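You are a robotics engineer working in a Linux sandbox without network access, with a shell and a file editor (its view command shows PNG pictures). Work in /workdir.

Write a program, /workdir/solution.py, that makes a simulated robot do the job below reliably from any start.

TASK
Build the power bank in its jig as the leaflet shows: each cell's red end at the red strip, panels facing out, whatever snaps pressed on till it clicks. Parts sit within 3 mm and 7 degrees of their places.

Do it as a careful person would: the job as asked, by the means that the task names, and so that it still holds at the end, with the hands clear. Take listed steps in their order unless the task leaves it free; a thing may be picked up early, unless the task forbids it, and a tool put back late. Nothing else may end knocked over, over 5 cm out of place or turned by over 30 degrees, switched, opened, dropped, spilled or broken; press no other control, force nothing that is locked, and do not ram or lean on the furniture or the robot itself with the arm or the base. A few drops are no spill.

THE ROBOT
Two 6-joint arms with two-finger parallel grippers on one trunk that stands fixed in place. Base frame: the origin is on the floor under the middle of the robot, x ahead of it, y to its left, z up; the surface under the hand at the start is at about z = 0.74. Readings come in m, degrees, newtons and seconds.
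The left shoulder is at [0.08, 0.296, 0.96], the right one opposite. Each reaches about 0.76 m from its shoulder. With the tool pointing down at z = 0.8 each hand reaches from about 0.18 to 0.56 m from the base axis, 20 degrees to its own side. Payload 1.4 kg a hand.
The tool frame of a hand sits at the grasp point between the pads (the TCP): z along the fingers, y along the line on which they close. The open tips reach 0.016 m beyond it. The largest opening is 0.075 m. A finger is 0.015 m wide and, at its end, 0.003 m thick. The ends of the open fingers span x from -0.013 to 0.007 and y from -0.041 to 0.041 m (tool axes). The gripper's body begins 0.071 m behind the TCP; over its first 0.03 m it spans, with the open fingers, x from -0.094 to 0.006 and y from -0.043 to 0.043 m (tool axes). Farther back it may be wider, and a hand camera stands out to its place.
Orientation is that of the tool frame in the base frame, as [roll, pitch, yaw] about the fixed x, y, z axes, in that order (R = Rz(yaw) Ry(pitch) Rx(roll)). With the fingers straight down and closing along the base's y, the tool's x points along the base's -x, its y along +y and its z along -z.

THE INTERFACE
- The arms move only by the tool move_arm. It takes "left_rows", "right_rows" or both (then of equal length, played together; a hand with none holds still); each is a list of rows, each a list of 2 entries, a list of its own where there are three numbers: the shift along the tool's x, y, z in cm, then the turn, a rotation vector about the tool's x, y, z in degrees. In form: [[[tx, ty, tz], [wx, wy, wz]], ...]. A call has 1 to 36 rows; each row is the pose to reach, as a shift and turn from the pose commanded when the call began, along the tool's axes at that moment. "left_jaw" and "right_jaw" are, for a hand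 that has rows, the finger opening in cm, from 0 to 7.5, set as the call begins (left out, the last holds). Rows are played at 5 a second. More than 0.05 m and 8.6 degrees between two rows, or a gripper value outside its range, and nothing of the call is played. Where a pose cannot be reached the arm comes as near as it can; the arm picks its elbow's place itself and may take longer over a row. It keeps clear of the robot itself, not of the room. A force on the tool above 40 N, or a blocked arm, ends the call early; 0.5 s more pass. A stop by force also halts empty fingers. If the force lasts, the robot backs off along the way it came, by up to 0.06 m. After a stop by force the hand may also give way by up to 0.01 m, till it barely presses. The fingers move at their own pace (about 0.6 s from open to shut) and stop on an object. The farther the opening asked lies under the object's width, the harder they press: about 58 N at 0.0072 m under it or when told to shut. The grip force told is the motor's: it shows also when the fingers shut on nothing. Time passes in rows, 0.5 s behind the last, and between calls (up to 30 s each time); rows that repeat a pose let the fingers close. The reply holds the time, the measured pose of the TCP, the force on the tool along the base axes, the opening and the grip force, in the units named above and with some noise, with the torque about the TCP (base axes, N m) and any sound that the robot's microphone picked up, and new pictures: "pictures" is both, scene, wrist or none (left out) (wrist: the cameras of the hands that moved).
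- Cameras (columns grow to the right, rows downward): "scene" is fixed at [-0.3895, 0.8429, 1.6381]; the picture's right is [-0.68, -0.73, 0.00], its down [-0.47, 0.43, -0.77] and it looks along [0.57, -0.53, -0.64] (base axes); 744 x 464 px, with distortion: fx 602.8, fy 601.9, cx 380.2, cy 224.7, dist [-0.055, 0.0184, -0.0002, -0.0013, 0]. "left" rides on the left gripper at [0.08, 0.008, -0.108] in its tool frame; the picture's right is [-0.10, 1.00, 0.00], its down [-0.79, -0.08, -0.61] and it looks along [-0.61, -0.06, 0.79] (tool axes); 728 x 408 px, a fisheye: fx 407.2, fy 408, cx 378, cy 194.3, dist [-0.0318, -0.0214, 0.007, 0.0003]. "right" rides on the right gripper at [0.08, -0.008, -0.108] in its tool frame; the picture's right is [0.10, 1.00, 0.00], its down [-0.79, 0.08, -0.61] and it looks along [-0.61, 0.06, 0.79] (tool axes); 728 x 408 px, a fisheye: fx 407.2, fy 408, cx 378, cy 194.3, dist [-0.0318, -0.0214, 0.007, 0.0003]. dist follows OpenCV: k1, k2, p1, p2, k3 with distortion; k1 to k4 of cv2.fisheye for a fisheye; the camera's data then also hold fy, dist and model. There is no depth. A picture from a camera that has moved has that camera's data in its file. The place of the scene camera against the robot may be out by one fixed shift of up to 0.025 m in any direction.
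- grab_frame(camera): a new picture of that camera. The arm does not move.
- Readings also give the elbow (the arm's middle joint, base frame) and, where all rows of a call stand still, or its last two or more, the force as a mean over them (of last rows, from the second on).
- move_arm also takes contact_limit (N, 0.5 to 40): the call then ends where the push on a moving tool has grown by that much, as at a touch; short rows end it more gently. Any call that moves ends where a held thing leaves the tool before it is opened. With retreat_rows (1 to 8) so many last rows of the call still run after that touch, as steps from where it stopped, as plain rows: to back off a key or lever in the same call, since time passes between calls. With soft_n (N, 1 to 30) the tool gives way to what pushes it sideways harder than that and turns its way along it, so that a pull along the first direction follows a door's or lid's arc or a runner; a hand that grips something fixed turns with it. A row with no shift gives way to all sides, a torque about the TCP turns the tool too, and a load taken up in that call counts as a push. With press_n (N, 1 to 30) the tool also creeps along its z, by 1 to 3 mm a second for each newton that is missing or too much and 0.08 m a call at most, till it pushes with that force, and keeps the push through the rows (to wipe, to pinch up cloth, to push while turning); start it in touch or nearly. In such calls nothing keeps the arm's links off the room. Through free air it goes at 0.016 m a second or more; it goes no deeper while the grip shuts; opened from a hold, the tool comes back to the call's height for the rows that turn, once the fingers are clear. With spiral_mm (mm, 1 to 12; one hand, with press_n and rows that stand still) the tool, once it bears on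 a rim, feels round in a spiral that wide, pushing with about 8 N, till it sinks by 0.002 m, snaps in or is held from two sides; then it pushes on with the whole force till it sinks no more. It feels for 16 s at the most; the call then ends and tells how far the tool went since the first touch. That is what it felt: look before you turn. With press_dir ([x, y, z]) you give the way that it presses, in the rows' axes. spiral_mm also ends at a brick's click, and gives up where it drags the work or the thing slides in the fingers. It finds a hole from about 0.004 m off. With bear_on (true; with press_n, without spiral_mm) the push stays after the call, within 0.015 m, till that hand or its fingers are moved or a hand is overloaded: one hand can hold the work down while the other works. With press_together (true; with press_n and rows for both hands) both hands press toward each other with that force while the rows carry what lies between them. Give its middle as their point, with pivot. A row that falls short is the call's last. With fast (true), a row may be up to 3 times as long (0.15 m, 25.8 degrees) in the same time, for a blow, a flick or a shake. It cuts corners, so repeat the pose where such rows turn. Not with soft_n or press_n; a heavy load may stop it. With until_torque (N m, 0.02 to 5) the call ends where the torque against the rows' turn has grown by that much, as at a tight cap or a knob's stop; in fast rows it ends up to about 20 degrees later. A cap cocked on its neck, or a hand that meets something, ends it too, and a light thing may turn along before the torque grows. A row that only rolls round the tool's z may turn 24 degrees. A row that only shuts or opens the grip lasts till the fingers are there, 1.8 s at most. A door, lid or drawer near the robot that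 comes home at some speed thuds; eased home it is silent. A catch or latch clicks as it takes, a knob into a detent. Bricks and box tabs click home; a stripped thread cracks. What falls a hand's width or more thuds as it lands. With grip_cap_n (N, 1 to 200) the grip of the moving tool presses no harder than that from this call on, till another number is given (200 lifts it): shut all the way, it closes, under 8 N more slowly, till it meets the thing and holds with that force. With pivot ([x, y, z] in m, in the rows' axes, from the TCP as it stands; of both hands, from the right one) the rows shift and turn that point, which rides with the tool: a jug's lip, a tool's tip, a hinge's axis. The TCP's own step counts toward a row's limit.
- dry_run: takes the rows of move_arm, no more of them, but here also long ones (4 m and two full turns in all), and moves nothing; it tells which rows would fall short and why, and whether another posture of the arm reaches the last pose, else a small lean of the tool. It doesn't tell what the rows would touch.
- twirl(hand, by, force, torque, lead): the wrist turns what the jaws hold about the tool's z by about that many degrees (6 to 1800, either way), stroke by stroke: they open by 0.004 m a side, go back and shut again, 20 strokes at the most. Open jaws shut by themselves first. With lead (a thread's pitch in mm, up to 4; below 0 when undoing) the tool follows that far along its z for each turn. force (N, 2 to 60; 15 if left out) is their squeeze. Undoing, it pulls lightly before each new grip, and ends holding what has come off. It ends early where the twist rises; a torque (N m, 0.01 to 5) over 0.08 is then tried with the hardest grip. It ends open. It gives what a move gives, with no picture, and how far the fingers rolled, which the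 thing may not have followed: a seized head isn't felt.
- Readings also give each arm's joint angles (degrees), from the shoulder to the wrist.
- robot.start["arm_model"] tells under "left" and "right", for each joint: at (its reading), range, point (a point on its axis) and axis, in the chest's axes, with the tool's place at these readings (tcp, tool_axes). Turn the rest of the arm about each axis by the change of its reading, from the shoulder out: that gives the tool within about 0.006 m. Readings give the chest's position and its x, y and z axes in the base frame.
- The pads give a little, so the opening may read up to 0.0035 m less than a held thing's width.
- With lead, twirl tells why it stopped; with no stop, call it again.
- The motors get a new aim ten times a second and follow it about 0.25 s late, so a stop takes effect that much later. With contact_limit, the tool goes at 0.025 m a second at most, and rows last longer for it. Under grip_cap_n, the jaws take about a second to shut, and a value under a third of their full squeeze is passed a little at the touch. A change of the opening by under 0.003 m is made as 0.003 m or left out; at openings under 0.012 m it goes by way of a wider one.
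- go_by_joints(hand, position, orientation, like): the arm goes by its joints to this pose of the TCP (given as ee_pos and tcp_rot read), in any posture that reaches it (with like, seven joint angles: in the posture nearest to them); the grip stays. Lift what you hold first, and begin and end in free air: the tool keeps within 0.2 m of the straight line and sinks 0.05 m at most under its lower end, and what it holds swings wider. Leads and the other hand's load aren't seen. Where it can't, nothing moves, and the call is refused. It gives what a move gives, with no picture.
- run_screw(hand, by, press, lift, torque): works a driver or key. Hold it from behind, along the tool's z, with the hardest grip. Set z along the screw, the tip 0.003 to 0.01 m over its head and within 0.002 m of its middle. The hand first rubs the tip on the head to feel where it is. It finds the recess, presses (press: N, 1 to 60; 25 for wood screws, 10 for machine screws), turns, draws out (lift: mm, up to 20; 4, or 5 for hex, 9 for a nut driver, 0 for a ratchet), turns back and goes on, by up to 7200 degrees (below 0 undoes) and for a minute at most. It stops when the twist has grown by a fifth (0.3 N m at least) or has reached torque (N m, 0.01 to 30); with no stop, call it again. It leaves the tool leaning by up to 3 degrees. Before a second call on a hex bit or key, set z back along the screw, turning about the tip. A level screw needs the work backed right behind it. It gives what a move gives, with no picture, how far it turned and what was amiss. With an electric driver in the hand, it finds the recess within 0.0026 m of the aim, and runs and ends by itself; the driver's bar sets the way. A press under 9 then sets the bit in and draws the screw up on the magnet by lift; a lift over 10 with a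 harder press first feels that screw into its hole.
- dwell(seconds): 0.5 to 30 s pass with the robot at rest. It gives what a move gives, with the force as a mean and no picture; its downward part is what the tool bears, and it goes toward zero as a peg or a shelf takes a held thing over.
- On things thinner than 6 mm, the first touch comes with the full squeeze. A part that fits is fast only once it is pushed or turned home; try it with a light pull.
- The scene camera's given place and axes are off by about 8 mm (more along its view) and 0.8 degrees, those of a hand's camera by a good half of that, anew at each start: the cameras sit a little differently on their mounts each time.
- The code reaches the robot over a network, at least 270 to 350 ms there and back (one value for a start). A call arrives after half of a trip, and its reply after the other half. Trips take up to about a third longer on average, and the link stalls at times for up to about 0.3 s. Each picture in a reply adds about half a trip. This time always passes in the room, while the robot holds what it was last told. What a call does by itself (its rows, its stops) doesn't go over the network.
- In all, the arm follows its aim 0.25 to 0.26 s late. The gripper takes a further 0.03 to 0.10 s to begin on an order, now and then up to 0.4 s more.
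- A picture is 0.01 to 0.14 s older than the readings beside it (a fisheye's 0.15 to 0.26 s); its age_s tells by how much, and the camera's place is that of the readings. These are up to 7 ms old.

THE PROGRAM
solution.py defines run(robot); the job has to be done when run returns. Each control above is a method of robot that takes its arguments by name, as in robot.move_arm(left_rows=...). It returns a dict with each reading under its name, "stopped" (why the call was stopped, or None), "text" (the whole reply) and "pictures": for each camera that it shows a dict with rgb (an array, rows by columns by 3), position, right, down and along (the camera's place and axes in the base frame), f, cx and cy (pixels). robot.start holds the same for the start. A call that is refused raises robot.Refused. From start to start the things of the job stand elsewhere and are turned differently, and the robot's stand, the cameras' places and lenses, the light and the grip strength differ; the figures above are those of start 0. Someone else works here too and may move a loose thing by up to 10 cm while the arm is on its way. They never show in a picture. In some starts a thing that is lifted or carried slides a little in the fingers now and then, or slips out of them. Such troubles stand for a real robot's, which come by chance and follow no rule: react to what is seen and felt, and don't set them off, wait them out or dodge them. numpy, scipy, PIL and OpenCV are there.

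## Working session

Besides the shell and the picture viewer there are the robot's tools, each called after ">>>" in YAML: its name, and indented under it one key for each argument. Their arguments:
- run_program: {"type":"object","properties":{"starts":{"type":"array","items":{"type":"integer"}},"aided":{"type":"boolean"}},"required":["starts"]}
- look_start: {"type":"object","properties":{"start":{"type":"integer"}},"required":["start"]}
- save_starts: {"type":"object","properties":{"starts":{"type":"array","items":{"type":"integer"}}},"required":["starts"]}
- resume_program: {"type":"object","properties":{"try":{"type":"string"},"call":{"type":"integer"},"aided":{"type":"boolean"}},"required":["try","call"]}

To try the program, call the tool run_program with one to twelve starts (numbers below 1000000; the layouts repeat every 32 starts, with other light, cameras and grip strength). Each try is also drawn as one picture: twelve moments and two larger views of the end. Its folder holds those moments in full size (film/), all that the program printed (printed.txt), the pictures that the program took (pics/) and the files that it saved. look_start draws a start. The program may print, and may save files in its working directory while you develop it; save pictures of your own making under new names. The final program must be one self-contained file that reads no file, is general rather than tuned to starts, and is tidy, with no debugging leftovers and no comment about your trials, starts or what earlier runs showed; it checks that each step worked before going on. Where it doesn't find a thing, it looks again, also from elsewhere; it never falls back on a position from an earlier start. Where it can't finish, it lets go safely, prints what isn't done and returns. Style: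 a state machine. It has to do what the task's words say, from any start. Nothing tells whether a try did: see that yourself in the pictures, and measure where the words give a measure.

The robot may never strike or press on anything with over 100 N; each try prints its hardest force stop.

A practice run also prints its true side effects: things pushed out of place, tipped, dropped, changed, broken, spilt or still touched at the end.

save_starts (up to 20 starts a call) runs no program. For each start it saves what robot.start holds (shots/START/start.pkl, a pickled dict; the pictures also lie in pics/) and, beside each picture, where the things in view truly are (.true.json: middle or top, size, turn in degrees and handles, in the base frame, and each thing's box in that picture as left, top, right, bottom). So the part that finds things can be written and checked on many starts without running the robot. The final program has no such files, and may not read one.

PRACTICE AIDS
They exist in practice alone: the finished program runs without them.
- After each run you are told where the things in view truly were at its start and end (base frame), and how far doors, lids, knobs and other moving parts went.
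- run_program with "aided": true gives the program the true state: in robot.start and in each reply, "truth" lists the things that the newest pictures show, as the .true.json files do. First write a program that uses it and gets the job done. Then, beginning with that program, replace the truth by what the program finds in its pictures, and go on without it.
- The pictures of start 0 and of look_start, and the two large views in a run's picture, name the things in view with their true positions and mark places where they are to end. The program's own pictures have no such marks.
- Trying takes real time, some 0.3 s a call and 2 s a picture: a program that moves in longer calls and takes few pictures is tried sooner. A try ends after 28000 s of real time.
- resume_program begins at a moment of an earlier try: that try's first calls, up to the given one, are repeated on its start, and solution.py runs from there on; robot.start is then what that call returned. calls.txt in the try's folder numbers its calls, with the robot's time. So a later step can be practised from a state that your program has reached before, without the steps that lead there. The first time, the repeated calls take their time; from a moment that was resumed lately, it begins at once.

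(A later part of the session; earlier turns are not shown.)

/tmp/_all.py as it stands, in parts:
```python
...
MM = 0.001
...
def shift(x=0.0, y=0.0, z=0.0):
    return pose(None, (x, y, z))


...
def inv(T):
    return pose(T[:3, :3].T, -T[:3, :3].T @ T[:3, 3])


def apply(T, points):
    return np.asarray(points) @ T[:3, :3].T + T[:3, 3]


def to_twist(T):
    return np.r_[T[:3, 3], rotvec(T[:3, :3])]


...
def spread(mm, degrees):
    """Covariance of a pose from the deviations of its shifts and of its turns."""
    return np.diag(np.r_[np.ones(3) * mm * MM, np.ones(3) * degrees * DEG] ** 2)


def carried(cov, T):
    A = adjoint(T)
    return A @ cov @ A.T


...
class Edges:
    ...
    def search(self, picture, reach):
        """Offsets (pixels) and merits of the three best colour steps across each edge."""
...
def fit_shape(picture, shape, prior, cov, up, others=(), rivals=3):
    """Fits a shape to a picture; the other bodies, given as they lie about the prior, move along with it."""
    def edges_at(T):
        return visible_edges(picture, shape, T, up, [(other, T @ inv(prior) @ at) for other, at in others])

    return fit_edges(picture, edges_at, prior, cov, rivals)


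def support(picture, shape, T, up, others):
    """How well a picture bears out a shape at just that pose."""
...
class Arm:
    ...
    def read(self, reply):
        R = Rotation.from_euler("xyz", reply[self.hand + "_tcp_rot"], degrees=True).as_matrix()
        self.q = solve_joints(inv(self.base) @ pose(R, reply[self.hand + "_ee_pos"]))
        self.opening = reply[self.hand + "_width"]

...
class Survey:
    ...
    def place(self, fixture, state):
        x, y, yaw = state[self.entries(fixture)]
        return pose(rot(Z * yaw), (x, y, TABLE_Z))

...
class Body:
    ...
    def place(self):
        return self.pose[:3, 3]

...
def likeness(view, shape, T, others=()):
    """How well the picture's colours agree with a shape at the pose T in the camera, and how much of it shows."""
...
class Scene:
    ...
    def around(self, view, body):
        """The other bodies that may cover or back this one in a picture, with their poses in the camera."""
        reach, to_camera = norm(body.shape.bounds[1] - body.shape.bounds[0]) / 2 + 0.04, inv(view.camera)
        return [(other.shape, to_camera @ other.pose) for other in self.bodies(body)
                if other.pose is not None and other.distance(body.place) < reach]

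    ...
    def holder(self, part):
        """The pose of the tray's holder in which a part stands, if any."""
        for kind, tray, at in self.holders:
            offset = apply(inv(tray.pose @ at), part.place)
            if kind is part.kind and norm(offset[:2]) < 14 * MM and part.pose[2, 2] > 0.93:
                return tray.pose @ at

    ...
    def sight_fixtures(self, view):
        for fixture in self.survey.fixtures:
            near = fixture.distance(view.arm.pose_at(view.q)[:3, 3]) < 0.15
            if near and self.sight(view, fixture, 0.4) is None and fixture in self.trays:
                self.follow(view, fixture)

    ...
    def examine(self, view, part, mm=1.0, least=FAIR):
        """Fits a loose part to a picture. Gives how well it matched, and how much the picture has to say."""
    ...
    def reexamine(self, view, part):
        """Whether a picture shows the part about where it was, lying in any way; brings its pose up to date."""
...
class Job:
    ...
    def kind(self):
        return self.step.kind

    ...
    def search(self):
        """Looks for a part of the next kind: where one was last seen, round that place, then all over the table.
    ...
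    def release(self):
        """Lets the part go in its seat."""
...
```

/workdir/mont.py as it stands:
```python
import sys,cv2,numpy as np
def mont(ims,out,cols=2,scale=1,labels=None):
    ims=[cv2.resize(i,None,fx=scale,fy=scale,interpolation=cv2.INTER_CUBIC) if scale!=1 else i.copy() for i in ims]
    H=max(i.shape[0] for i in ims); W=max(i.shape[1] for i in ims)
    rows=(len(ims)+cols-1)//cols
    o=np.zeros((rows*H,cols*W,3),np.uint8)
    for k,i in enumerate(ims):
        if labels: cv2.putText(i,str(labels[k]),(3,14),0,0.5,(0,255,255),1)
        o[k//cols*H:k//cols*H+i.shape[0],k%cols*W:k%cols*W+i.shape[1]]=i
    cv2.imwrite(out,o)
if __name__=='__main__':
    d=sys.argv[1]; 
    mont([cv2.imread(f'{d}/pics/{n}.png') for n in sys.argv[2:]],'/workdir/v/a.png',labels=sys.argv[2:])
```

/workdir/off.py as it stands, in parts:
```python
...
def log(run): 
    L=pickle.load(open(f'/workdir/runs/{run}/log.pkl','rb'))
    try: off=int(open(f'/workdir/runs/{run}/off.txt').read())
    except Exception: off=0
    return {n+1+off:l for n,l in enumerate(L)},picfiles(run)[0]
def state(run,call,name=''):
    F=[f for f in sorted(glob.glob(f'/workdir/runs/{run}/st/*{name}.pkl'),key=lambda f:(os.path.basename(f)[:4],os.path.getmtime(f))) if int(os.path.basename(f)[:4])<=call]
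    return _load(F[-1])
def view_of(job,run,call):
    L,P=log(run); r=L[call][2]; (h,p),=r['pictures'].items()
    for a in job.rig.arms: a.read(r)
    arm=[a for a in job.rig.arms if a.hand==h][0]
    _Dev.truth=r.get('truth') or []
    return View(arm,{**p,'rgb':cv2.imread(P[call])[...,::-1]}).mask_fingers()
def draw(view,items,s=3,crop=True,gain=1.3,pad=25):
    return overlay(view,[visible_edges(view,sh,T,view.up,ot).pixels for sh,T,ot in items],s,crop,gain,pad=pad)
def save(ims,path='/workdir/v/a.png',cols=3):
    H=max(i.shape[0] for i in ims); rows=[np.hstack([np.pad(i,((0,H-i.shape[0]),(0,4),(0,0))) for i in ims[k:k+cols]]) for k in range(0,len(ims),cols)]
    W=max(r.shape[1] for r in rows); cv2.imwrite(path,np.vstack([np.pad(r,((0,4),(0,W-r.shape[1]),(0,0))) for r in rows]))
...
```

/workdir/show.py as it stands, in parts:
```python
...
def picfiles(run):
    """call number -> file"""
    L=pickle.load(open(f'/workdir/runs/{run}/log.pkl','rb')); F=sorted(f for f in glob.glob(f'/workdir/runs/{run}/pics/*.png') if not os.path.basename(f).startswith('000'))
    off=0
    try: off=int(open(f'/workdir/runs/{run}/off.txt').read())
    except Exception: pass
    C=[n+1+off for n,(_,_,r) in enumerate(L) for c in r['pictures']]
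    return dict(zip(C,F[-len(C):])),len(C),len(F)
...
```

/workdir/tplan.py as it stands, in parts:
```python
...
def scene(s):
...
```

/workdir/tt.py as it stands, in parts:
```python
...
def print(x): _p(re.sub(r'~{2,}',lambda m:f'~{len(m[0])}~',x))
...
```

View /workdir/v/a.png

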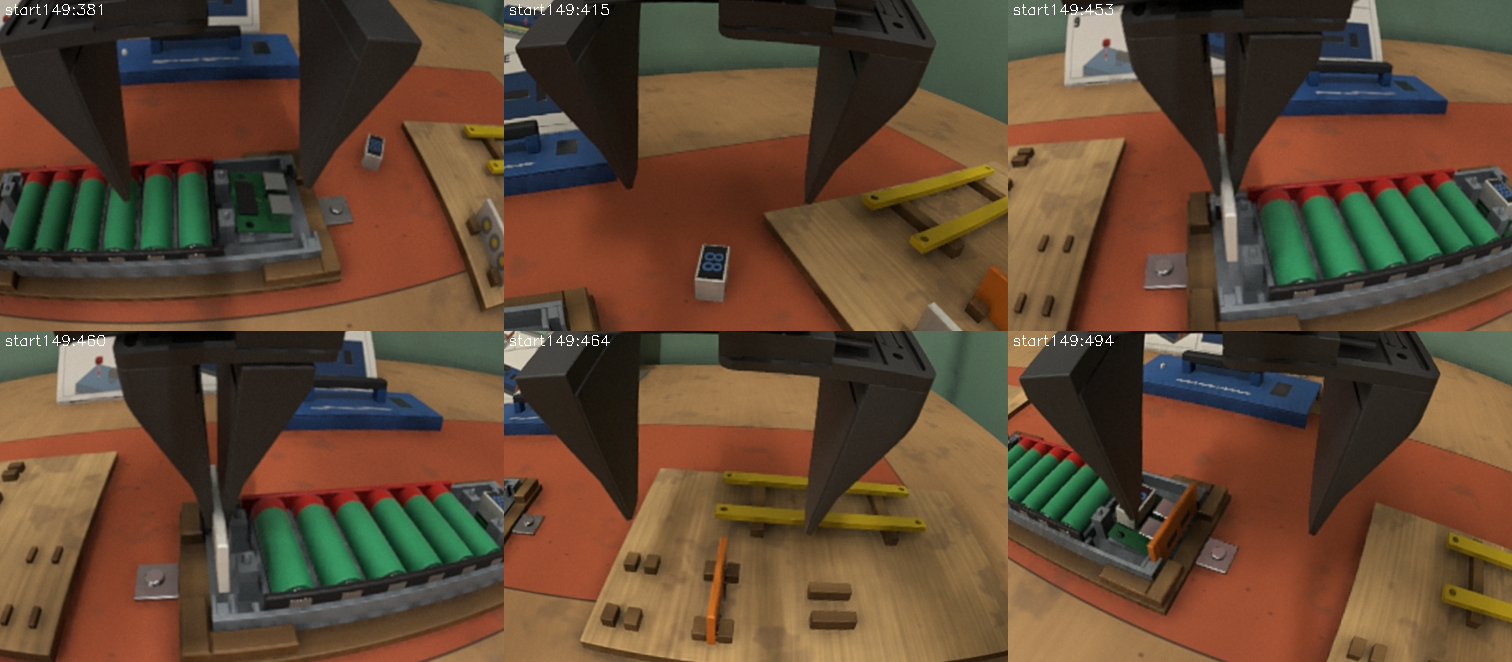

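```bash
cd /workdir && cat src/c_hand.py | head -70; cat > t.py <<'E'
from off import *
import glob
for run in sorted(os.path.basename(r) for r in glob.glob('/workdir/runs/03[4568]_*')):
    try: L,_=log(run)
    except Exception as e: continue
    tr=open(f'/workdir/runs/{run}/trace.txt').read().splitlines()
    F=[int(os.path.basename(f)[:4]) for f in sorted(glob.glob(f'/workdir/runs/{run}/st/*release.pkl'))]
    for c in F:
        try: job=state(run,c,'release')
        except Exception as e: continue
        if isinstance(job,tuple): job=job[0]
        if job.kind.name!='port panel': continue
        arm=job.arm; out=[]
        for n in range(c,c+4):
            r=L[n][2]; arm.read(r); T=inv(job.frame)@arm.pose
            T_={t['name']:t for t in r.get('truth') or []}
            b=T_.get('green circuit board',{}); p=T_.get('orange port panel',{})
            pts=apply(T,np.array([(0.0068,0,.016),(-.005,0,.016),(-.017,0,.002)])); low=pts[pts[:,2].argmin()]
            out.append(f"tip {V(low*1e3)} w{arm.opening*1e3:.1f} b{b.get('tilt')} p{p.get('centre',[0,0,0])[2]}")
        print(run[:3],run[9:],c,' | '.join(out))
E
python3 t.py
```

```text
# ---------------------------------------------------------------- the hand as its camera sees it

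SIDE = {"left": 1, "right": -1}
TIP, WIDE = 16 * MM, 75 * MM
# Outlines of a finger in the tool's axes (mm); y counts outward from the pad.
FINGER_OUTER = np.array([(6.6, 3.1, 13.8), (6.6, 4.45, 5.8), (6.4, 6.45, -4.4), (7.0, 7.6, -13.3), (6.6, 12.85, -24.2),
                         (6.7, 16.8, -34.2), (6.6, 21.0, -43.8), (6.3, 24.3, -51.5)]) * MM
FINGER_BACK = np.array([(-5.2, 0, 15.0), (-16.9, 0, 2.0), (-26.0, 0.1, -11.3), (-38.8, 0.1, -32.0)]) * MM
FINGER_SOLE = np.array([(4.0, 0, 15.7), (-3.0, 0, 15.7)]) * MM
FINGER_END = np.array([(6.1, 0.6, 15.7), (6.1, 1.8, 15.9)]) * MM
FINGER_SLIDE = np.array([(7.3, -32, -63.7), (7.3, -12, -63.7)]) * MM


def nominal_mount(hand):
    s = SIDE[hand]
    u, _, v = np.linalg.svd([[-0.0975 * s, -0.787, -0.609], [0.9952, -0.0772 * s, -0.0596 * s], [0, -0.612, 0.791]])
    return pose(u @ v, (0.08, 0.008 * s, -0.108))


def on_finger(points, side, opening):
    return (np.asarray(points) + [0, opening / 2, 0]) * [1, side, 1]


def finger_edges(picture, T, hand, opening):
    lines = [(FINGER_SLIDE, SIDE[hand], -1)]
    for side in (-1, 1):
        lines += [(FINGER_OUTER, side, -1), (FINGER_END, side, -1)]
        if opening > 0.04:
            lines += [(FINGER_BACK, side, 1), (FINGER_SOLE, side, 1)]
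    points, tangents, signs = [], [], []
    for line, side, sign in lines[opening < 0.04:]:
        corners = on_finger(line, side, opening)
        for a, b in zip(corners, corners[1:]):
            count = max(3, int(norm(b - a) / (1.5 * MM)))
            points += [a + (b - a) * (i + 0.5) / count for i in range(count)]
            tangents += [unit(b - a)] * count
            signs += [sign * side] * count
    edges = Edges(picture, T, np.array(points), np.array(tangents))
    edges.contrast = np.outer(signs, OPPONENT @ [110.0, 60.0, 25.0])
    return edges.keep(picture.shows(edges.pixels))


def hide_fingers(picture, T, hand, opening):
    """Marks the pixels that the fingers and their slides cover; T is the tool's pose in the camera."""
    mask = np.zeros_like(picture.hidden)
    base = np.array([(7, 26.5, -54), (7, 26.5, -72), (-30, 26.5, -75), (-60, 0, -72), (7, 0, -72)]) * MM
    sole = np.array([(6.8, 0, 16), (6.8, 2.6, 16), (-5, 2.6, 16)]) * MM
    blocks = []
    for side in (-1, 1):
        rings = np.vstack([sole, FINGER_BACK[:2], FINGER_OUTER[:4], [(0.0066, 0, -0.0133)], FINGER_BACK[2:3]])
        shank = np.vstack([FINGER_OUTER[3:], [(0.0066, 0, -0.0133)], FINGER_BACK[2:], base])
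        blocks += [on_finger(rings[:7], side, opening), on_finger(rings[4:], side, opening), on_finger(shank, side, opening)]
    slide = np.array([(7.5, y, z) for y in (-36, 26) for z in (-63, -90)]) * MM
    rail = np.array([(x, y, z) for x, z in ((-1, -71), (7, -100)) for y in (-45, 45)]) * MM
    for block in blocks + [on_finger(slide, SIDE[hand], opening), rail]:
        lines = block[:, None, None] + np.linspace(0, 1, 5)[:, None] * (block[None, :, None] - block[:, None, None])
        pixels = picture.project(apply(T, lines.reshape(-1, 3)))
        cv2.fillConvexPoly(mask, cv2.convexHull(np.round(pixels).astype(np.int32)), 1)
    picture.hidden = cv2.dilate(mask, cv2.getStructuringElement(cv2.MORPH_ELLIPSE, (5, 5)))


def find_mount(hand, pictures):
    """The camera's true pose on the tool, from pictures of the fingers at given openings."""
    nominal = nominal_mount(hand)
    T, cov = inv(nominal), carried(spread([3.5, 3.5, 6], 0.35), nominal)
    for picture, opening in pictures:
        fit = fit_edges(picture, lambda at: finger_edges(picture, at, hand, opening), T, cov)
        T, cov = fit.T, fit.cov
034 64 421 tip 105.4 -6.4 21.9 w2.9 b0 p0.761 | tip 104.8 -6.1 22.2 w2.9 b0 p0.762 | tip 105.2 -6.7 22.1 w6.0 b0 p0.762 | tip 105.7 -7.8 39.1 w5.8 b0 p0.762
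034 66 409 tip 103.8 -2.9 25.4 w3.0 b0 p0.766 | tip 104.0 -2.7 24.6 w3.0 b0 p0.766 | tip 104.0 -2.7 24.7 w15.0 b0 p0.761 | tip 104.2 -2.8 42.1 w15.0 b0 p0.761
034 69 367 tip 104.3 6.4 23.8 w3.0 b0 p0.762 | tip 103.7 -5.6 24.0 w3.0 b0 p0.762 | tip 104.2 6.4 23.9 w14.8 b0 p0.761 | tip 104.6 4.1 40.6 w14.8 b0 p0.761
034 70 493 tip 104.1 -6.1 23.2 w2.9 b0 p0.763 | tip 104.3 -5.8 23.2 w2.9 b0 p0.763 | tip 106.5 -5.9 23.2 w14.9 b0 p0.761 | tip 107.6 -6.4 39.8 w14.9 b0 p0.761
034 74 452 tip 103.5 -5.9 24.1 w3.2 b0 p0.772 | tip 102.8 -5.2 25.0 w3.2 b0 p0.772 | tip 103.2 -6.4 23.6 w15.1 b0 p0.761 | tip 103.8 -8.1 41.1 w15.1 b0 p0.761
034 76 420 tip 103.6 -7.3 19.7 w2.8 b0 p0.762 | tip 102.9 -7.5 20.4 w2.8 b0 p0.762 | tip 103.2 -7.4 20.0 w5.9 b0 p0.762 | tip 103.3 -9.4 36.7 w5.9 b0 p0.762
034 77 464 tip 104.3 6.9 23.3 w2.9 b0 p0.763 | tip 104.2 7.2 23.7 w2.9 b0 p0.764 | tip 103.8 7.4 24.1 w14.9 b0 p0.761 | tip 104.2 6.5 40.6 w14.9 b0 p0.761
034 84 392 tip 104.2 -5.1 21.1 w3.0 b0 p0.761 | tip 103.9 -5.3 22.3 w3.0 b0 p0.762 | tip 104.1 -5.3 22.2 w6.0 b0 p0.761 | tip 105.2 -6.2 36.7 w6.0 b0 p0.762
036 66 421 tip 104.7 -8.6 24.5 w3.0 b0 p0.763 | tip 103.9 -8.8 23.9 w3.0 b0 p0.762 | tip 103.9 -8.7 24.1 w15.0 b0 p0.761 | tip 105.1 -10.8 39.7 w15.0 b0 p0.761
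036 67 439 tip 104.0 2.9 21.5 w3.0 b0 p0.762 | tip 103.9 2.6 22.4 w3.0 b0 p0.762 | tip 104.1 2.8 22.3 w5.9 b0 p0.762 | tip 104.0 1.3 39.2 w5.9 b0 p0.762
036 74 353 tip 103.9 5.0 24.4 w2.9 b0 p0.762 | tip 103.9 5.4 24.7 w2.9 b0 p0.762 | tip 103.8 5.1 24.7 w14.9 b0 p0.761 | tip 104.6 3.5 40.3 w14.9 b0 p0.761
036 81 397 tip 104.9 3.2 23.7 w2.9 b0 p0.763 | tip 104.3 3.7 25.0 w2.9 b0 p0.764 | tip 105.2 3.9 24.2 w14.9 b0 p0.761 | tip 105.6 2.8 41.3 w14.9 b0 p0.761
036 88 383 tip 104.8 4.9 22.8 w3.2 b0 p0.762 | tip 104.7 4.6 22.9 w3.2 b0 p0.762 | tip 104.9 4.7 22.9 w6.0 b0 p0.762 | tip 106.3 3.8 38.7 w6.0 b0 p0.762
036 89 340 tip 105.5 5.0 25.9 w3.0 b0 p0.766 | tip 105.1 6.7 27.0 w3.0 b0 p0.766 | tip 105.2 6.0 26.6 w15.0 b0 p0.761 | tip 105.6 5.0 44.7 w15.0 b0 p0.761
036 90 363 tip 105.2 -7.2 23.1 w2.8 b0 p0.762 | tip 104.8 -7.1 21.8 w2.8 b0 p0.762 | tip 105.6 -6.4 22.3 w5.9 b0 p0.762 | tip 106.1 -9.4 38.1 w5.9 b0 p0.762
036 91 419 tip 105.7 1.8 21.8 w3.1 b0 p0.762 | tip 105.4 2.1 21.8 w3.1 b0 p0.762 | tip 105.9 1.7 21.5 w6.1 b0 p0.762 | tip 106.1 -0.4 37.8 w5.8 b0 p0.762
036 92 405 tip 104.7 -5.1 22.4 w3.0 b0 p0.762 | tip 104.5 -4.9 22.5 w3.0 b0 p0.762 | tip 104.3 -5.7 22.5 w6.0 b0 p0.762 | tip 105.1 -6.2 38.7 w6.0 b0 p0.762
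036 93 398 tip 104.8 3.0 24.5 w2.8 b0 p0.764 | tip 105.1 3.5 25.2 w2.8 b0 p0.764 | tip 105.5 2.8 24.1 w14.8 b0 p0.761 | tip 106.5 1.3 40.6 w14.8 b0 p0.761
036 94 400 tip 104.3 5.4 23.8 w2.9 b0 p0.764 | tip 103.8 5.1 24.4 w2.9 b0 p0.764 | tip 104.3 5.0 24.1 w14.9 b0 p0.761 | tip 104.8 3.8 41.6 w14.9 b0 p0.761
036 95 477 tip 104.4 -7.2 22.7 w3.0 b0 p0.763 | tip 103.3 -7.8 21.4 w3.0 b0 p0.762 | tip 104.1 -7.1 22.0 w5.9 b0 p0.762 | tip 104.5 -8.2 38.5 w5.9 b0 p0.762
038 1003 357 tip 104.4 -7.4 21.2 w2.9 b0 p0.762 | tip 104.1 -7.5 21.1 w2.9 b0 p0.762 | tip 104.5 -7.4 21.0 w5.9 b0 p0.762 | tip 105.2 -8.7 37.5 w5.9 b0 p0.762
038 1007 383 tip 105.0 1.6 24.0 w2.9 b0 p0.762 | tip 105.1 2.2 25.2 w2.9 b0 p0.763 | tip 104.7 2.6 25.0 w14.9 b0 p0.761 | tip 105.1 4.1 44.6 w14.9 b0 p0.761
038 128 377 tip 105.4 4.9 24.8 w2.9 b0 p0.765 | tip 105.1 -6.9 24.4 w2.9 b0 p0.765 | tip 105.2 -6.6 24.3 w14.9 b0 p0.761 | tip 105.9 3.3 40.6 w14.9 b0 p0.761
038 129 366 tip 104.1 -7.0 21.2 w2.9 b0 p0.762 | tip 103.8 -6.0 22.3 w2.9 b0 p0.762 | tip 104.5 -7.2 20.4 w5.8 b0 p0.761 | tip 105.1 -8.1 36.1 w5.8 b0 p0.762
038 132 456 tip 104.8 -8.1 22.6 w2.9 b0 p0.762 | tip 105.1 -6.5 23.1 w2.9 b0 p0.763 | tip 106.7 -7.1 22.2 w15.0 b0 p0.761 | tip 107.1 4.5 39.2 w15.0 b0 p0.761
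038 133 350 tip 103.9 6.5 22.7 w3.0 b0 p0.762 | tip 103.4 5.9 22.8 w3.0 b0 p0.762 | tip 103.9 6.1 22.5 w5.9 b0 p0.761 | tip 103.1 5.7 39.8 w5.9 b0 p0.761
038 134 387 tip 105.2 -5.0 21.1 w2.8 b0 p0.761 | tip 104.8 -5.0 22.1 w2.8 b0 p0.762 | tip 105.8 -4.7 22.3 w5.9 b0 p0.762 | tip 105.8 -5.5 38.3 w5.9 b0 p0.762
038 148 359 tip 102.6 -7.4 25.0 w2.9 b0 p0.766 | tip 102.1 -6.5 25.4 w2.9 b0 p0.766 | tip 103.5 -7.2 23.8 w14.9 b0 p0.761 | tip 104.4 -8.3 39.5 w14.9 b0 p0.761
038 149 455 tip 104.0 -14.9 25.1 w3.0 b0 p0.766 | tip 105.2 -14.2 23.6 w3.0 b0 p0.764 | tip 104.4 -14.8 23.5 w7.8 b11 p0.761 | tip 105.7 -16.5 40.0 w7.8 b11 p0.761
038 150 461 tip 105.6 6.5 22.2 w2.8 b0 p0.762 | tip 105.5 6.6 23.2 w2.8 b0 p0.763 | tip 105.5 7.8 23.8 w6.0 b0 p0.761 | tip 106.3 8.7 40.6 w6.0 b0 p0.761
038 151 400 tip 104.0 -7.6 20.3 w2.9 b0 p0.761 | tip 103.6 -7.4 21.4 w2.9 b0 p0.762 | tip 104.6 -7.5 21.0 w5.9 b0 p0.762 | tip 105.4 -9.1 37.6 w5.9 b0 p0.762
```

```bash
cd /workdir && python3 - <<'E'
from show import picfiles
import glob,os
for r in sorted(glob.glob('runs/03[4568]_*')):
    r=os.path.basename(r)
    try:
        P,n,m=picfiles(r)
        if n!=m: print(r,n,m)
    except Exception as e: print(r,'x',str(e)[:40])
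E
ls runs/038_start149/pics | head -8; ls runs/038_start149/pics | tail -4; cat tinsp.py; cat tgauge.py; df -h /workdir | tail -1; nproc
```

```text
034_start64 111 0
034_start65 158 0
034_start66 266 0
034_start67 235 0
034_start69 118 0
034_start70 122 0
034_start74 132 0
034_start76 113 0
034_start77 111 0
034_start81 36 0
034_start84 113 0
034_start86 31 0
000_left.json
000_left.png
000_right.json
000_right.png
000_scene.json
000_scene.png
004_left.json
004_left.png
995_right.json
995_right.png
997_right.json
997_right.png
from off import *
import re
def cases(name,runs):
    for d in sorted(sum([glob.glob(f"runs/{r}"+("" if "start" in r else "_*")) for r in runs],[])):
        try: L=open(d+'/trace.txt').read().split('\n')
        except: continue
        for k,l in enumerate(L):
            w=l.split()
            if len(w)>7 and w[1]=='inspect' and w[2]==name:
                t=[x for x in L[k+1:k+9] if 'gauge d' in x and 'true' in x]
                yield d[5:],int(w[0][1:-1]),l,(int(t[0].split()[0][1:-1]) if t else None),(t[0] if t else '')
def crop(run,call,v,p,r=45,s=3):
    c=v.project(apply(inv(v.camera),p)).astype(int); im=np.pad(cv2.imread(log(run)[1][call]),((r,r),(r,r),(0,0)))[c[1]:c[1]+2*r,c[0]:c[0]+2*r][::-1,::-1]
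    return cv2.resize(im,None,fx=s,fy=s,interpolation=cv2.INTER_CUBIC)
class Hunch: pass
import off; off.Hunch=Hunch
if __name__=='__main__':
    ims=[]
    for run,n,l,m,t in cases(sys.argv[1],sys.argv[2:]):
        j=state(run,n,'take'); v=view_of(j,run,n); ims.append(crop(run,n,v,j.part.place,36,2.6)); cv2.putText(ims[-1],run.replace('start','')+re.search(r' t\d+',l)[0],(2,12),0,.45,(255,255,255),1)
        if m: 
            j=state(run,m); v=view_of(j,run,m); ims.append(crop(run,m,v,v.arm.held[:3,3],36,2.6))
    save(ims,cols=8)
import glob,re,sys,collections
import numpy as np
by=collections.defaultdict(list)
for d in sorted(sum([glob.glob(f'runs/{r}_*') for r in sys.argv[1:]],[])):
    try: L=open(d+'/trace.txt').read().split('\n')
    except: continue
    for k,l in enumerate(L):
        w=l.split()
        if len(w)>7 and w[1]=='inspect' and w[6][0]=='r':
            t=[x for x in L[k+1:k+9] if 'gauge d' in x and 'true' in x]
            if t:
                g=np.array(t[0].split()[3:9],float); tilt=int(re.search(r' t(\d+) ',t[0])[1]); r=abs(int(w[6][1:]))
                by[w[2]].append((d[5:].replace('_start',':'),w[6],w[7],g,tilt,r))
for k,v in by.items():
    odd=[f'{d} {r} {p} d{g[0]:.0f},{g[2]:.0f},{g[4]:.0f} t{t}' for d,r,p,g,t,rr in v if abs(g[4])>2.5 or abs(g[0])>3 or abs(g[2])>3 or (t>rr+3 and k!='cell')]
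    print(k,len(v),'|',' ; '.join(odd))
/dev/vda        252G   58G   24G  72% /
2
```

```bash
cd /workdir && python3 - <<'E'
s=open('show.py').read()
s=s.replace("if not os.path.basename(f).startswith('000'))","if not os.path.basename(f).startswith('000')); F.sort(key=lambda f:int(os.path.basename(f).split('_')[0]))")
open('show.py','w').write(s)
E
cat > thold.py <<'E'
from off import *
import re,sys
from multiprocessing import Pool
def one(run):
    out=[]
    L,P=log(run)
    for f in sorted(glob.glob(f'/workdir/runs/{run}/st/*_inspect.pkl')):
        c=int(os.path.basename(f)[:4]); job=_load(f)
        if isinstance(job,tuple): job=job[0]
        sc,part=job.scene,job.part
        if sc.holder(part) is None: continue
        n=min(k for k in P if k>c)
        view=view_of(job,run,n); sc.sight_fixtures(view)
        p0=part.place.copy()
        import copy
        keep=(part.pose,part.cov,part.anchor)
        m=sc.examine(view,part,2,0.0)[0]; p1=part.place.copy()
        lk=likeness(view,part.shape,inv(view.camera)@part.pose,sc.around(view,part))[0]
        part.pose,part.cov,part.anchor=keep
        ok=sc.reexamine(view,part); p2=part.place.copy()
        t=re.search(r'true (\S+) (\S+) (\S+)',true(part)); t=np.array(t.groups(),float) if t else p0*np.nan
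        out.append(f"{run[:3]}:{run[9:]:5s} {n:4d} {part.kind.name:14s} m {m:.2f} lk {lk:.2f} ok {int(ok)} prior {V(p0*1e3-t,0)} | first {V(p1*1e3-t,0)} | end {V(p2*1e3-t,0)}")
    return out
_load=__import__('off')._load
if __name__=='__main__':
    runs=[os.path.basename(r) for p in sys.argv[1:] for r in sorted(glob.glob('/workdir/runs/'+p))]
    with Pool(2) as pool:
        for o in pool.imap(one,runs):
            for l in o: print(l)
E
OMP_NUM_THREADS=1 python3 thold.py '035_*' '036_*' '038_*' > thold.out 2>&1; wc -l thold.out; awk '{for(i=1;i<=NF;i++) if($i=="m") m=$(i+1); if(m<0.5) print}' thold.out; python3 - <<'E'
import re,numpy as np,collections
by=collections.defaultdict(list)
for l in open('/workdir/thold.out'):
    m=re.match(r'(\S+) +(\d+) (.*?) +m (\S+) lk (\S+) ok (\d) prior (.*) \| first (.*) \| end (.*)',l)
    if m: by[m[3]].append([float(m[4]),*map(float,m[7].split()),*map(float,m[9].split())])
for k,v in by.items():
    v=np.array(v); print(k,len(v),'m',np.nanpercentile(v[:,0],[0,10,50]).round(2),'prior',np.nanmax(abs(v[:,1:4]),0),'end',np.nanmax(abs(v[:,4:7]),0))
E
```

```text
166 thold.out
036:67     290 circuit board  m 0.46 lk 0.77 ok 1 prior -3 -2 -0 | first -1 -2 0 | end -1 -2 -0
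036:74      62 black strip    m 0.44 lk 0.48 ok 1 prior 1 -0 0 | first 3 -1 -1 | end 3 -1 -0
036:74     257 circuit board  m 0.49 lk 0.68 ok 1 prior -3 -2 -0 | first -2 -1 0 | end -2 -1 -0
036:88     285 circuit board  m 0.48 lk 0.66 ok 1 prior -3 1 -0 | first -2 1 -1 | end -2 1 -0
036:89     257 circuit board  m 0.46 lk 0.65 ok 1 prior -2 -1 -0 | first -1 0 1 | end -1 1 -0
036:90      26 red strip      m 0.00 lk 0.40 ok 0 prior -6 2 0 | first -6 2 0 | end -6 2 0
036:90      58 black strip    m 0.48 lk 0.53 ok 1 prior -1 4 -1 | first -3 4 -1 | end -3 3 -0
036:93     298 circuit board  m 0.41 lk 0.56 ok 1 prior 1 -1 -0 | first 1 -0 0 | end 1 -0 -0
036:93     407 bar            m 0.48 lk 0.59 ok 1 prior -0 -1 1 | first 1 -3 1 | end 1 -3 0
036:93     459 bar            m 0.47 lk 0.61 ok 1 prior 1 -2 -0 | first 3 -2 2 | end 3 -2 0
038:1007   268 circuit board  m 0.49 lk 0.68 ok 1 prior 2 -0 -0 | first 2 0 -0 | end 2 0 -0
038:1007   390 bar            m 0.46 lk 0.50 ok 1 prior 9 -7 1 | first 4 -3 1 | end 4 -2 0
038:129     26 red strip      m 0.47 lk 0.91 ok 1 prior -3 -1 0 | first -2 1 0 | end -2 1 0
038:129    258 circuit board  m 0.36 lk 0.37 ok 0 prior -1 -0 -0 | first -1 1 -0 | end -1 -0 -0
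038:129    442 bar            m 0.00 lk 0.95 ok 1 prior -1 -0 3 | first -1 -0 3 | end 1 -4 0
038:133    248 circuit board  m 0.49 lk 0.67 ok 1 prior -0 -1 -1 | first 0 -0 -0 | end 0 -0 -0
038:134    289 circuit board  m 0.48 lk 0.56 ok 1 prior -1 -1 0 | first -0 2 -1 | end -0 2 -0
038:135    379 port panel     m 0.41 lk 0.78 ok 1 prior -3 -0 -1 | first -4 -0 2 | end -17 -2 1
038:151     27 red strip      m 0.00 lk 0.70 ok 0 prior -1 -1 0 | first -1 -1 0 | end -1 -1 0
red strip 24 m [0.   0.48 0.59] prior [6. 2. 1.] end [6. 3. 0.]
black strip 24 m [0.44 0.53 0.66] prior [5. 4. 4.] end [4. 3. 1.]
circuit board 24 m [0.36 0.46 0.5 ] prior [3. 2. 1.] end [3. 2. 0.]
lamp panel 24 m [0.57 0.59 0.66] prior [3. 2. 2.] end [4. 2. 1.]
port panel 24 m [0.41 0.51 0.59] prior [4. 8. 3.] end [17.  2.  1.]
bar 46 m [0.   0.54 0.62] prior [9. 8. 6.] end [5. 4. 1.]
```

```bash
cd /workdir && cat > t.py <<'E'
from off import *
run='038_start135'
ims=[]
for c,n in (384,386),(386,388),(388,392),(415,417),(415,420):
    job=state(run,c+(2 if c==384 else 0),'bring'); view=view_of(job,run,n); arm=view.arm; part=job.part; shape=part.shape
    part.pose=arm.held; others=job.scene.around(view,part); flat=np.zeros(3)
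    taken=inv(job.taken@arm.mount); res=[]
    for d in range(-24,25,8):
        f=fit_shape(view,shape,taken@shift(y=d*MM),carried(spread([3,0.2,1.3],[0.3,1.5,0.25]),job.taken),flat,others)
        res.append((f.score,f))
        print(n,d,f'{f.score:.2f} n{f.count} sup {support(view,shape,f.T,flat,others):.2f} lk {likeness(view,shape,f.T,others)[0]:.2f}',V(to_twist(inv(taken)@f.T)*U))
    ims.append(draw(view,[(shape,inv(arm.grasp@arm.mount),[])],s=3)); ims.append(draw(view,[(shape,max(res,key=lambda r:r[0])[1].T,[])],s=3))
save(ims,cols=10)
E
python3 t.py; sed -n 120,200p src/h_find.py
```

```text
386 -24 0.05 n75 sup 0.05 lk 0.16 0.0 -27.9 -3.3 -0.5 0.1 0.2
386 -16 0.05 n66 sup 0.04 lk 0.20 -0.1 -18.6 -2.1 0.0 0.2 0.2
386 -8 0.03 n58 sup 0.04 lk 0.31 0.1 -10.2 -2.7 0.6 0.1 0.2
386 0 0.32 n38 sup 0.24 lk 0.68 0.1 7.9 4.2 0.5 0.1 0.3
386 8 0.39 n36 sup 0.27 lk 0.70 -0.1 11.7 2.1 0.3 0.1 0.2
386 16 0.48 n34 sup 0.32 lk 0.86 -0.1 17.2 1.5 -0.4 0.1 -0.1
386 24 0.44 n35 sup 0.32 lk 0.88 -0.3 20.7 -1.0 -0.5 0.2 -0.2
388 -24 0.07 n73 sup 0.07 lk 0.15 0.2 -25.0 -2.4 -0.1 0.0 0.3
388 -16 0.07 n66 sup 0.08 lk 0.18 -0.0 -20.2 -3.6 -0.2 0.2 0.2
388 -8 0.06 n59 sup 0.05 lk 0.30 0.1 -10.6 -2.8 0.5 0.1 0.2
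388 0 0.26 n35 sup 0.15 lk 0.59 0.1 6.0 3.0 0.4 0.0 0.2
388 8 0.27 n34 sup 0.18 lk 0.64 0.0 10.5 1.3 0.2 0.0 0.1
388 16 0.34 n34 sup 0.25 lk 0.83 -0.1 17.0 1.5 -0.3 0.0 -0.1
388 24 0.28 n36 sup 0.24 lk 0.85 -0.3 20.4 -1.0 -0.4 0.1 -0.1
392 -24 0.03 n61 sup 0.03 lk 0.17 -0.1 -26.1 -1.7 -0.5 0.1 0.1
392 -16 0.07 n50 sup 0.06 lk 0.24 0.1 -15.7 -0.4 0.3 0.0 0.1
392 -8 0.07 n51 sup 0.05 lk 0.31 -0.0 -8.7 -1.0 0.5 0.2 0.2
392 0 0.31 n39 sup 0.21 lk 0.62 0.1 7.0 3.7 0.5 0.1 0.3
392 8 0.33 n39 sup 0.22 lk 0.66 -0.1 11.0 1.7 0.2 0.1 0.1
392 16 0.33 n38 sup 0.23 lk 0.71 -0.2 14.9 -0.3 -0.0 0.1 -0.0
392 24 0.30 n35 sup 0.23 lk 0.90 -0.3 20.5 -0.9 -0.5 0.1 -0.2
417 -24 0.09 n75 sup 0.07 lk 0.16 0.1 -28.6 -4.1 -0.5 0.1 0.2
417 -16 0.06 n65 sup 0.07 lk 0.19 0.1 -18.4 -2.8 0.2 0.1 0.1
417 -8 0.07 n58 sup 0.07 lk 0.29 0.1 -10.1 -2.6 0.7 0.2 0.3
417 0 0.28 n37 sup 0.18 lk 0.58 0.1 6.4 3.3 0.5 0.0 0.3
417 8 0.30 n38 sup 0.18 lk 0.63 -0.0 10.8 1.6 0.2 0.1 0.1
417 16 0.30 n37 sup 0.21 lk 0.69 -0.2 14.6 -0.5 -0.0 0.1 0.0
417 24 0.33 n36 sup 0.24 lk 0.85 -0.3 20.4 -1.0 -0.5 0.1 -0.2
420 -24 0.05 n64 sup 0.04 lk 0.16 0.1 -27.4 -2.9 -0.3 0.0 0.0
420 -16 0.07 n60 sup 0.06 lk 0.22 0.1 -16.8 -1.7 0.4 0.1 0.2
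420 -8 0.05 n58 sup 0.06 lk 0.32 -0.0 -9.0 -1.3 0.5 0.2 0.2
420 0 0.30 n39 sup 0.18 lk 0.63 0.0 7.1 3.8 0.6 0.1 0.3
420 8 0.31 n39 sup 0.20 lk 0.69 -0.1 11.0 1.8 0.3 0.1 0.2
420 16 0.37 n35 sup 0.25 lk 0.89 -0.2 17.0 1.6 -0.3 0.1 -0.1
420 24 0.35 n35 sup 0.24 lk 0.88 -0.3 20.5 -0.9 -0.5 0.1 -0.2
        n = len(tops)
        votes = (np.where(found[:, :n] == hues, 1, -0.5) * shown[:, :n]).mean(1)
        votes -= 0.5 * ((found[:, n:] == HUES.index(hue)) & shown[:, n:]).mean(1)
        best = placings[np.argsort(-votes)[:30]]
        sizes = step * MM * np.array([1, 1, 1 / np.abs(tops[:, :2]).max()])
        placings = np.vstack([best, np.repeat(best, 10, 0) + rng.normal(size=(300, 3)) * sizes])
    return pose(rot(Z * best[0, 2]), (*best[0, :2], height)) @ rest


def painted(view, shape, T, pixels):
    """The hue that a shape at the pose T in the camera gives each pixel, and its distance there.
    Steep pale faces take on the table's colour, so they count for nothing."""
    depth, colour, normal = shape.cast(inv(T)[:3, 3], view.rays(pixels) @ T[:3, :3])
    hues = hues_of(colour)
    hues[(hues == HUES.index("pale")) & (normal @ (view.up @ T[:3, :3]) < 0.5)] = 0
    return hues, depth


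def pixels_over(view, shape, T, margin=0):
    corners = view.project(apply(T, shape.points))
    return np.random.default_rng(0).uniform(corners.min(0) - margin, corners.max(0) + margin, (2000, 2))


def likeness(view, shape, T, others=()):
    """How well the picture's colours agree with a shape at the pose T in the camera, and how much of it shows."""
    pixels = pixels_over(view, shape, T, 6)
    hues, depth = painted(view, shape, T, pixels)
    behind = render(others, view.rays(pixels), Z)[0]
    shown = (hues > 0) & view.shows(pixels) & (behind > depth - MM)
    if shown.sum() < 5:
        return 0.0, 0.0
    found = hues_at(view, pixels)
    beside = found[np.isinf(depth) & np.isinf(behind) & view.shows(pixels)]
    clutter = np.isin(beside, [np.bincount(hues[shown]).argmax(), HUES.index("pale")]).sum() / (len(beside) + 20)
    return (found[shown] == hues[shown]).mean() * min(1, 1.25 - clutter) ** 2, shown.sum() / (hues > 0).sum()


def hollowness(view, shape, T):
    """Above zero where the picture is darker than round about at the shape's bore, below zero where it is not."""
    pixels = pixels_over(view, shape, T)
    _, colour, normal = shape.cast(inv(T)[:3, 3], view.rays(pixels) @ T[:3, :3])
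    bore, red = (colour == BORE).all(1), view.sample(view.rgb, pixels[None])[0, :, 0] + 4.0
    rim = (normal[:, 2] < -0.9) & ~bore
    return np.clip(np.log(np.median(red[rim]) / np.median(red[bore])) - 0.2, -0.2, 0.3) if bore.sum() > 50 else 0.0


def contest(view, shape, T, rival):
    """From 1 to -1: how far the marks on a shape speak for its pose T in the camera rather than the rival pose."""
    pixels = pixels_over(view, shape, T)
    hues = np.array([painted(view, shape, at, pixels)[0] for at in (T, rival)])
    marks = (hues > 0) & (hues != HUES.index("pale")) & (hues[0] != hues[1]) & view.shows(pixels)
    votes = (np.where(hues == hues_at(view, pixels), 1, -1) * marks).sum(1)
    bores = 2 * (hollowness(view, shape, T) - hollowness(view, shape, rival))
    return bores + (votes[0] - votes[1]) / (marks.sum() + 100 * len(pixels) / np.ptp(pixels, axis=0).prod())
```

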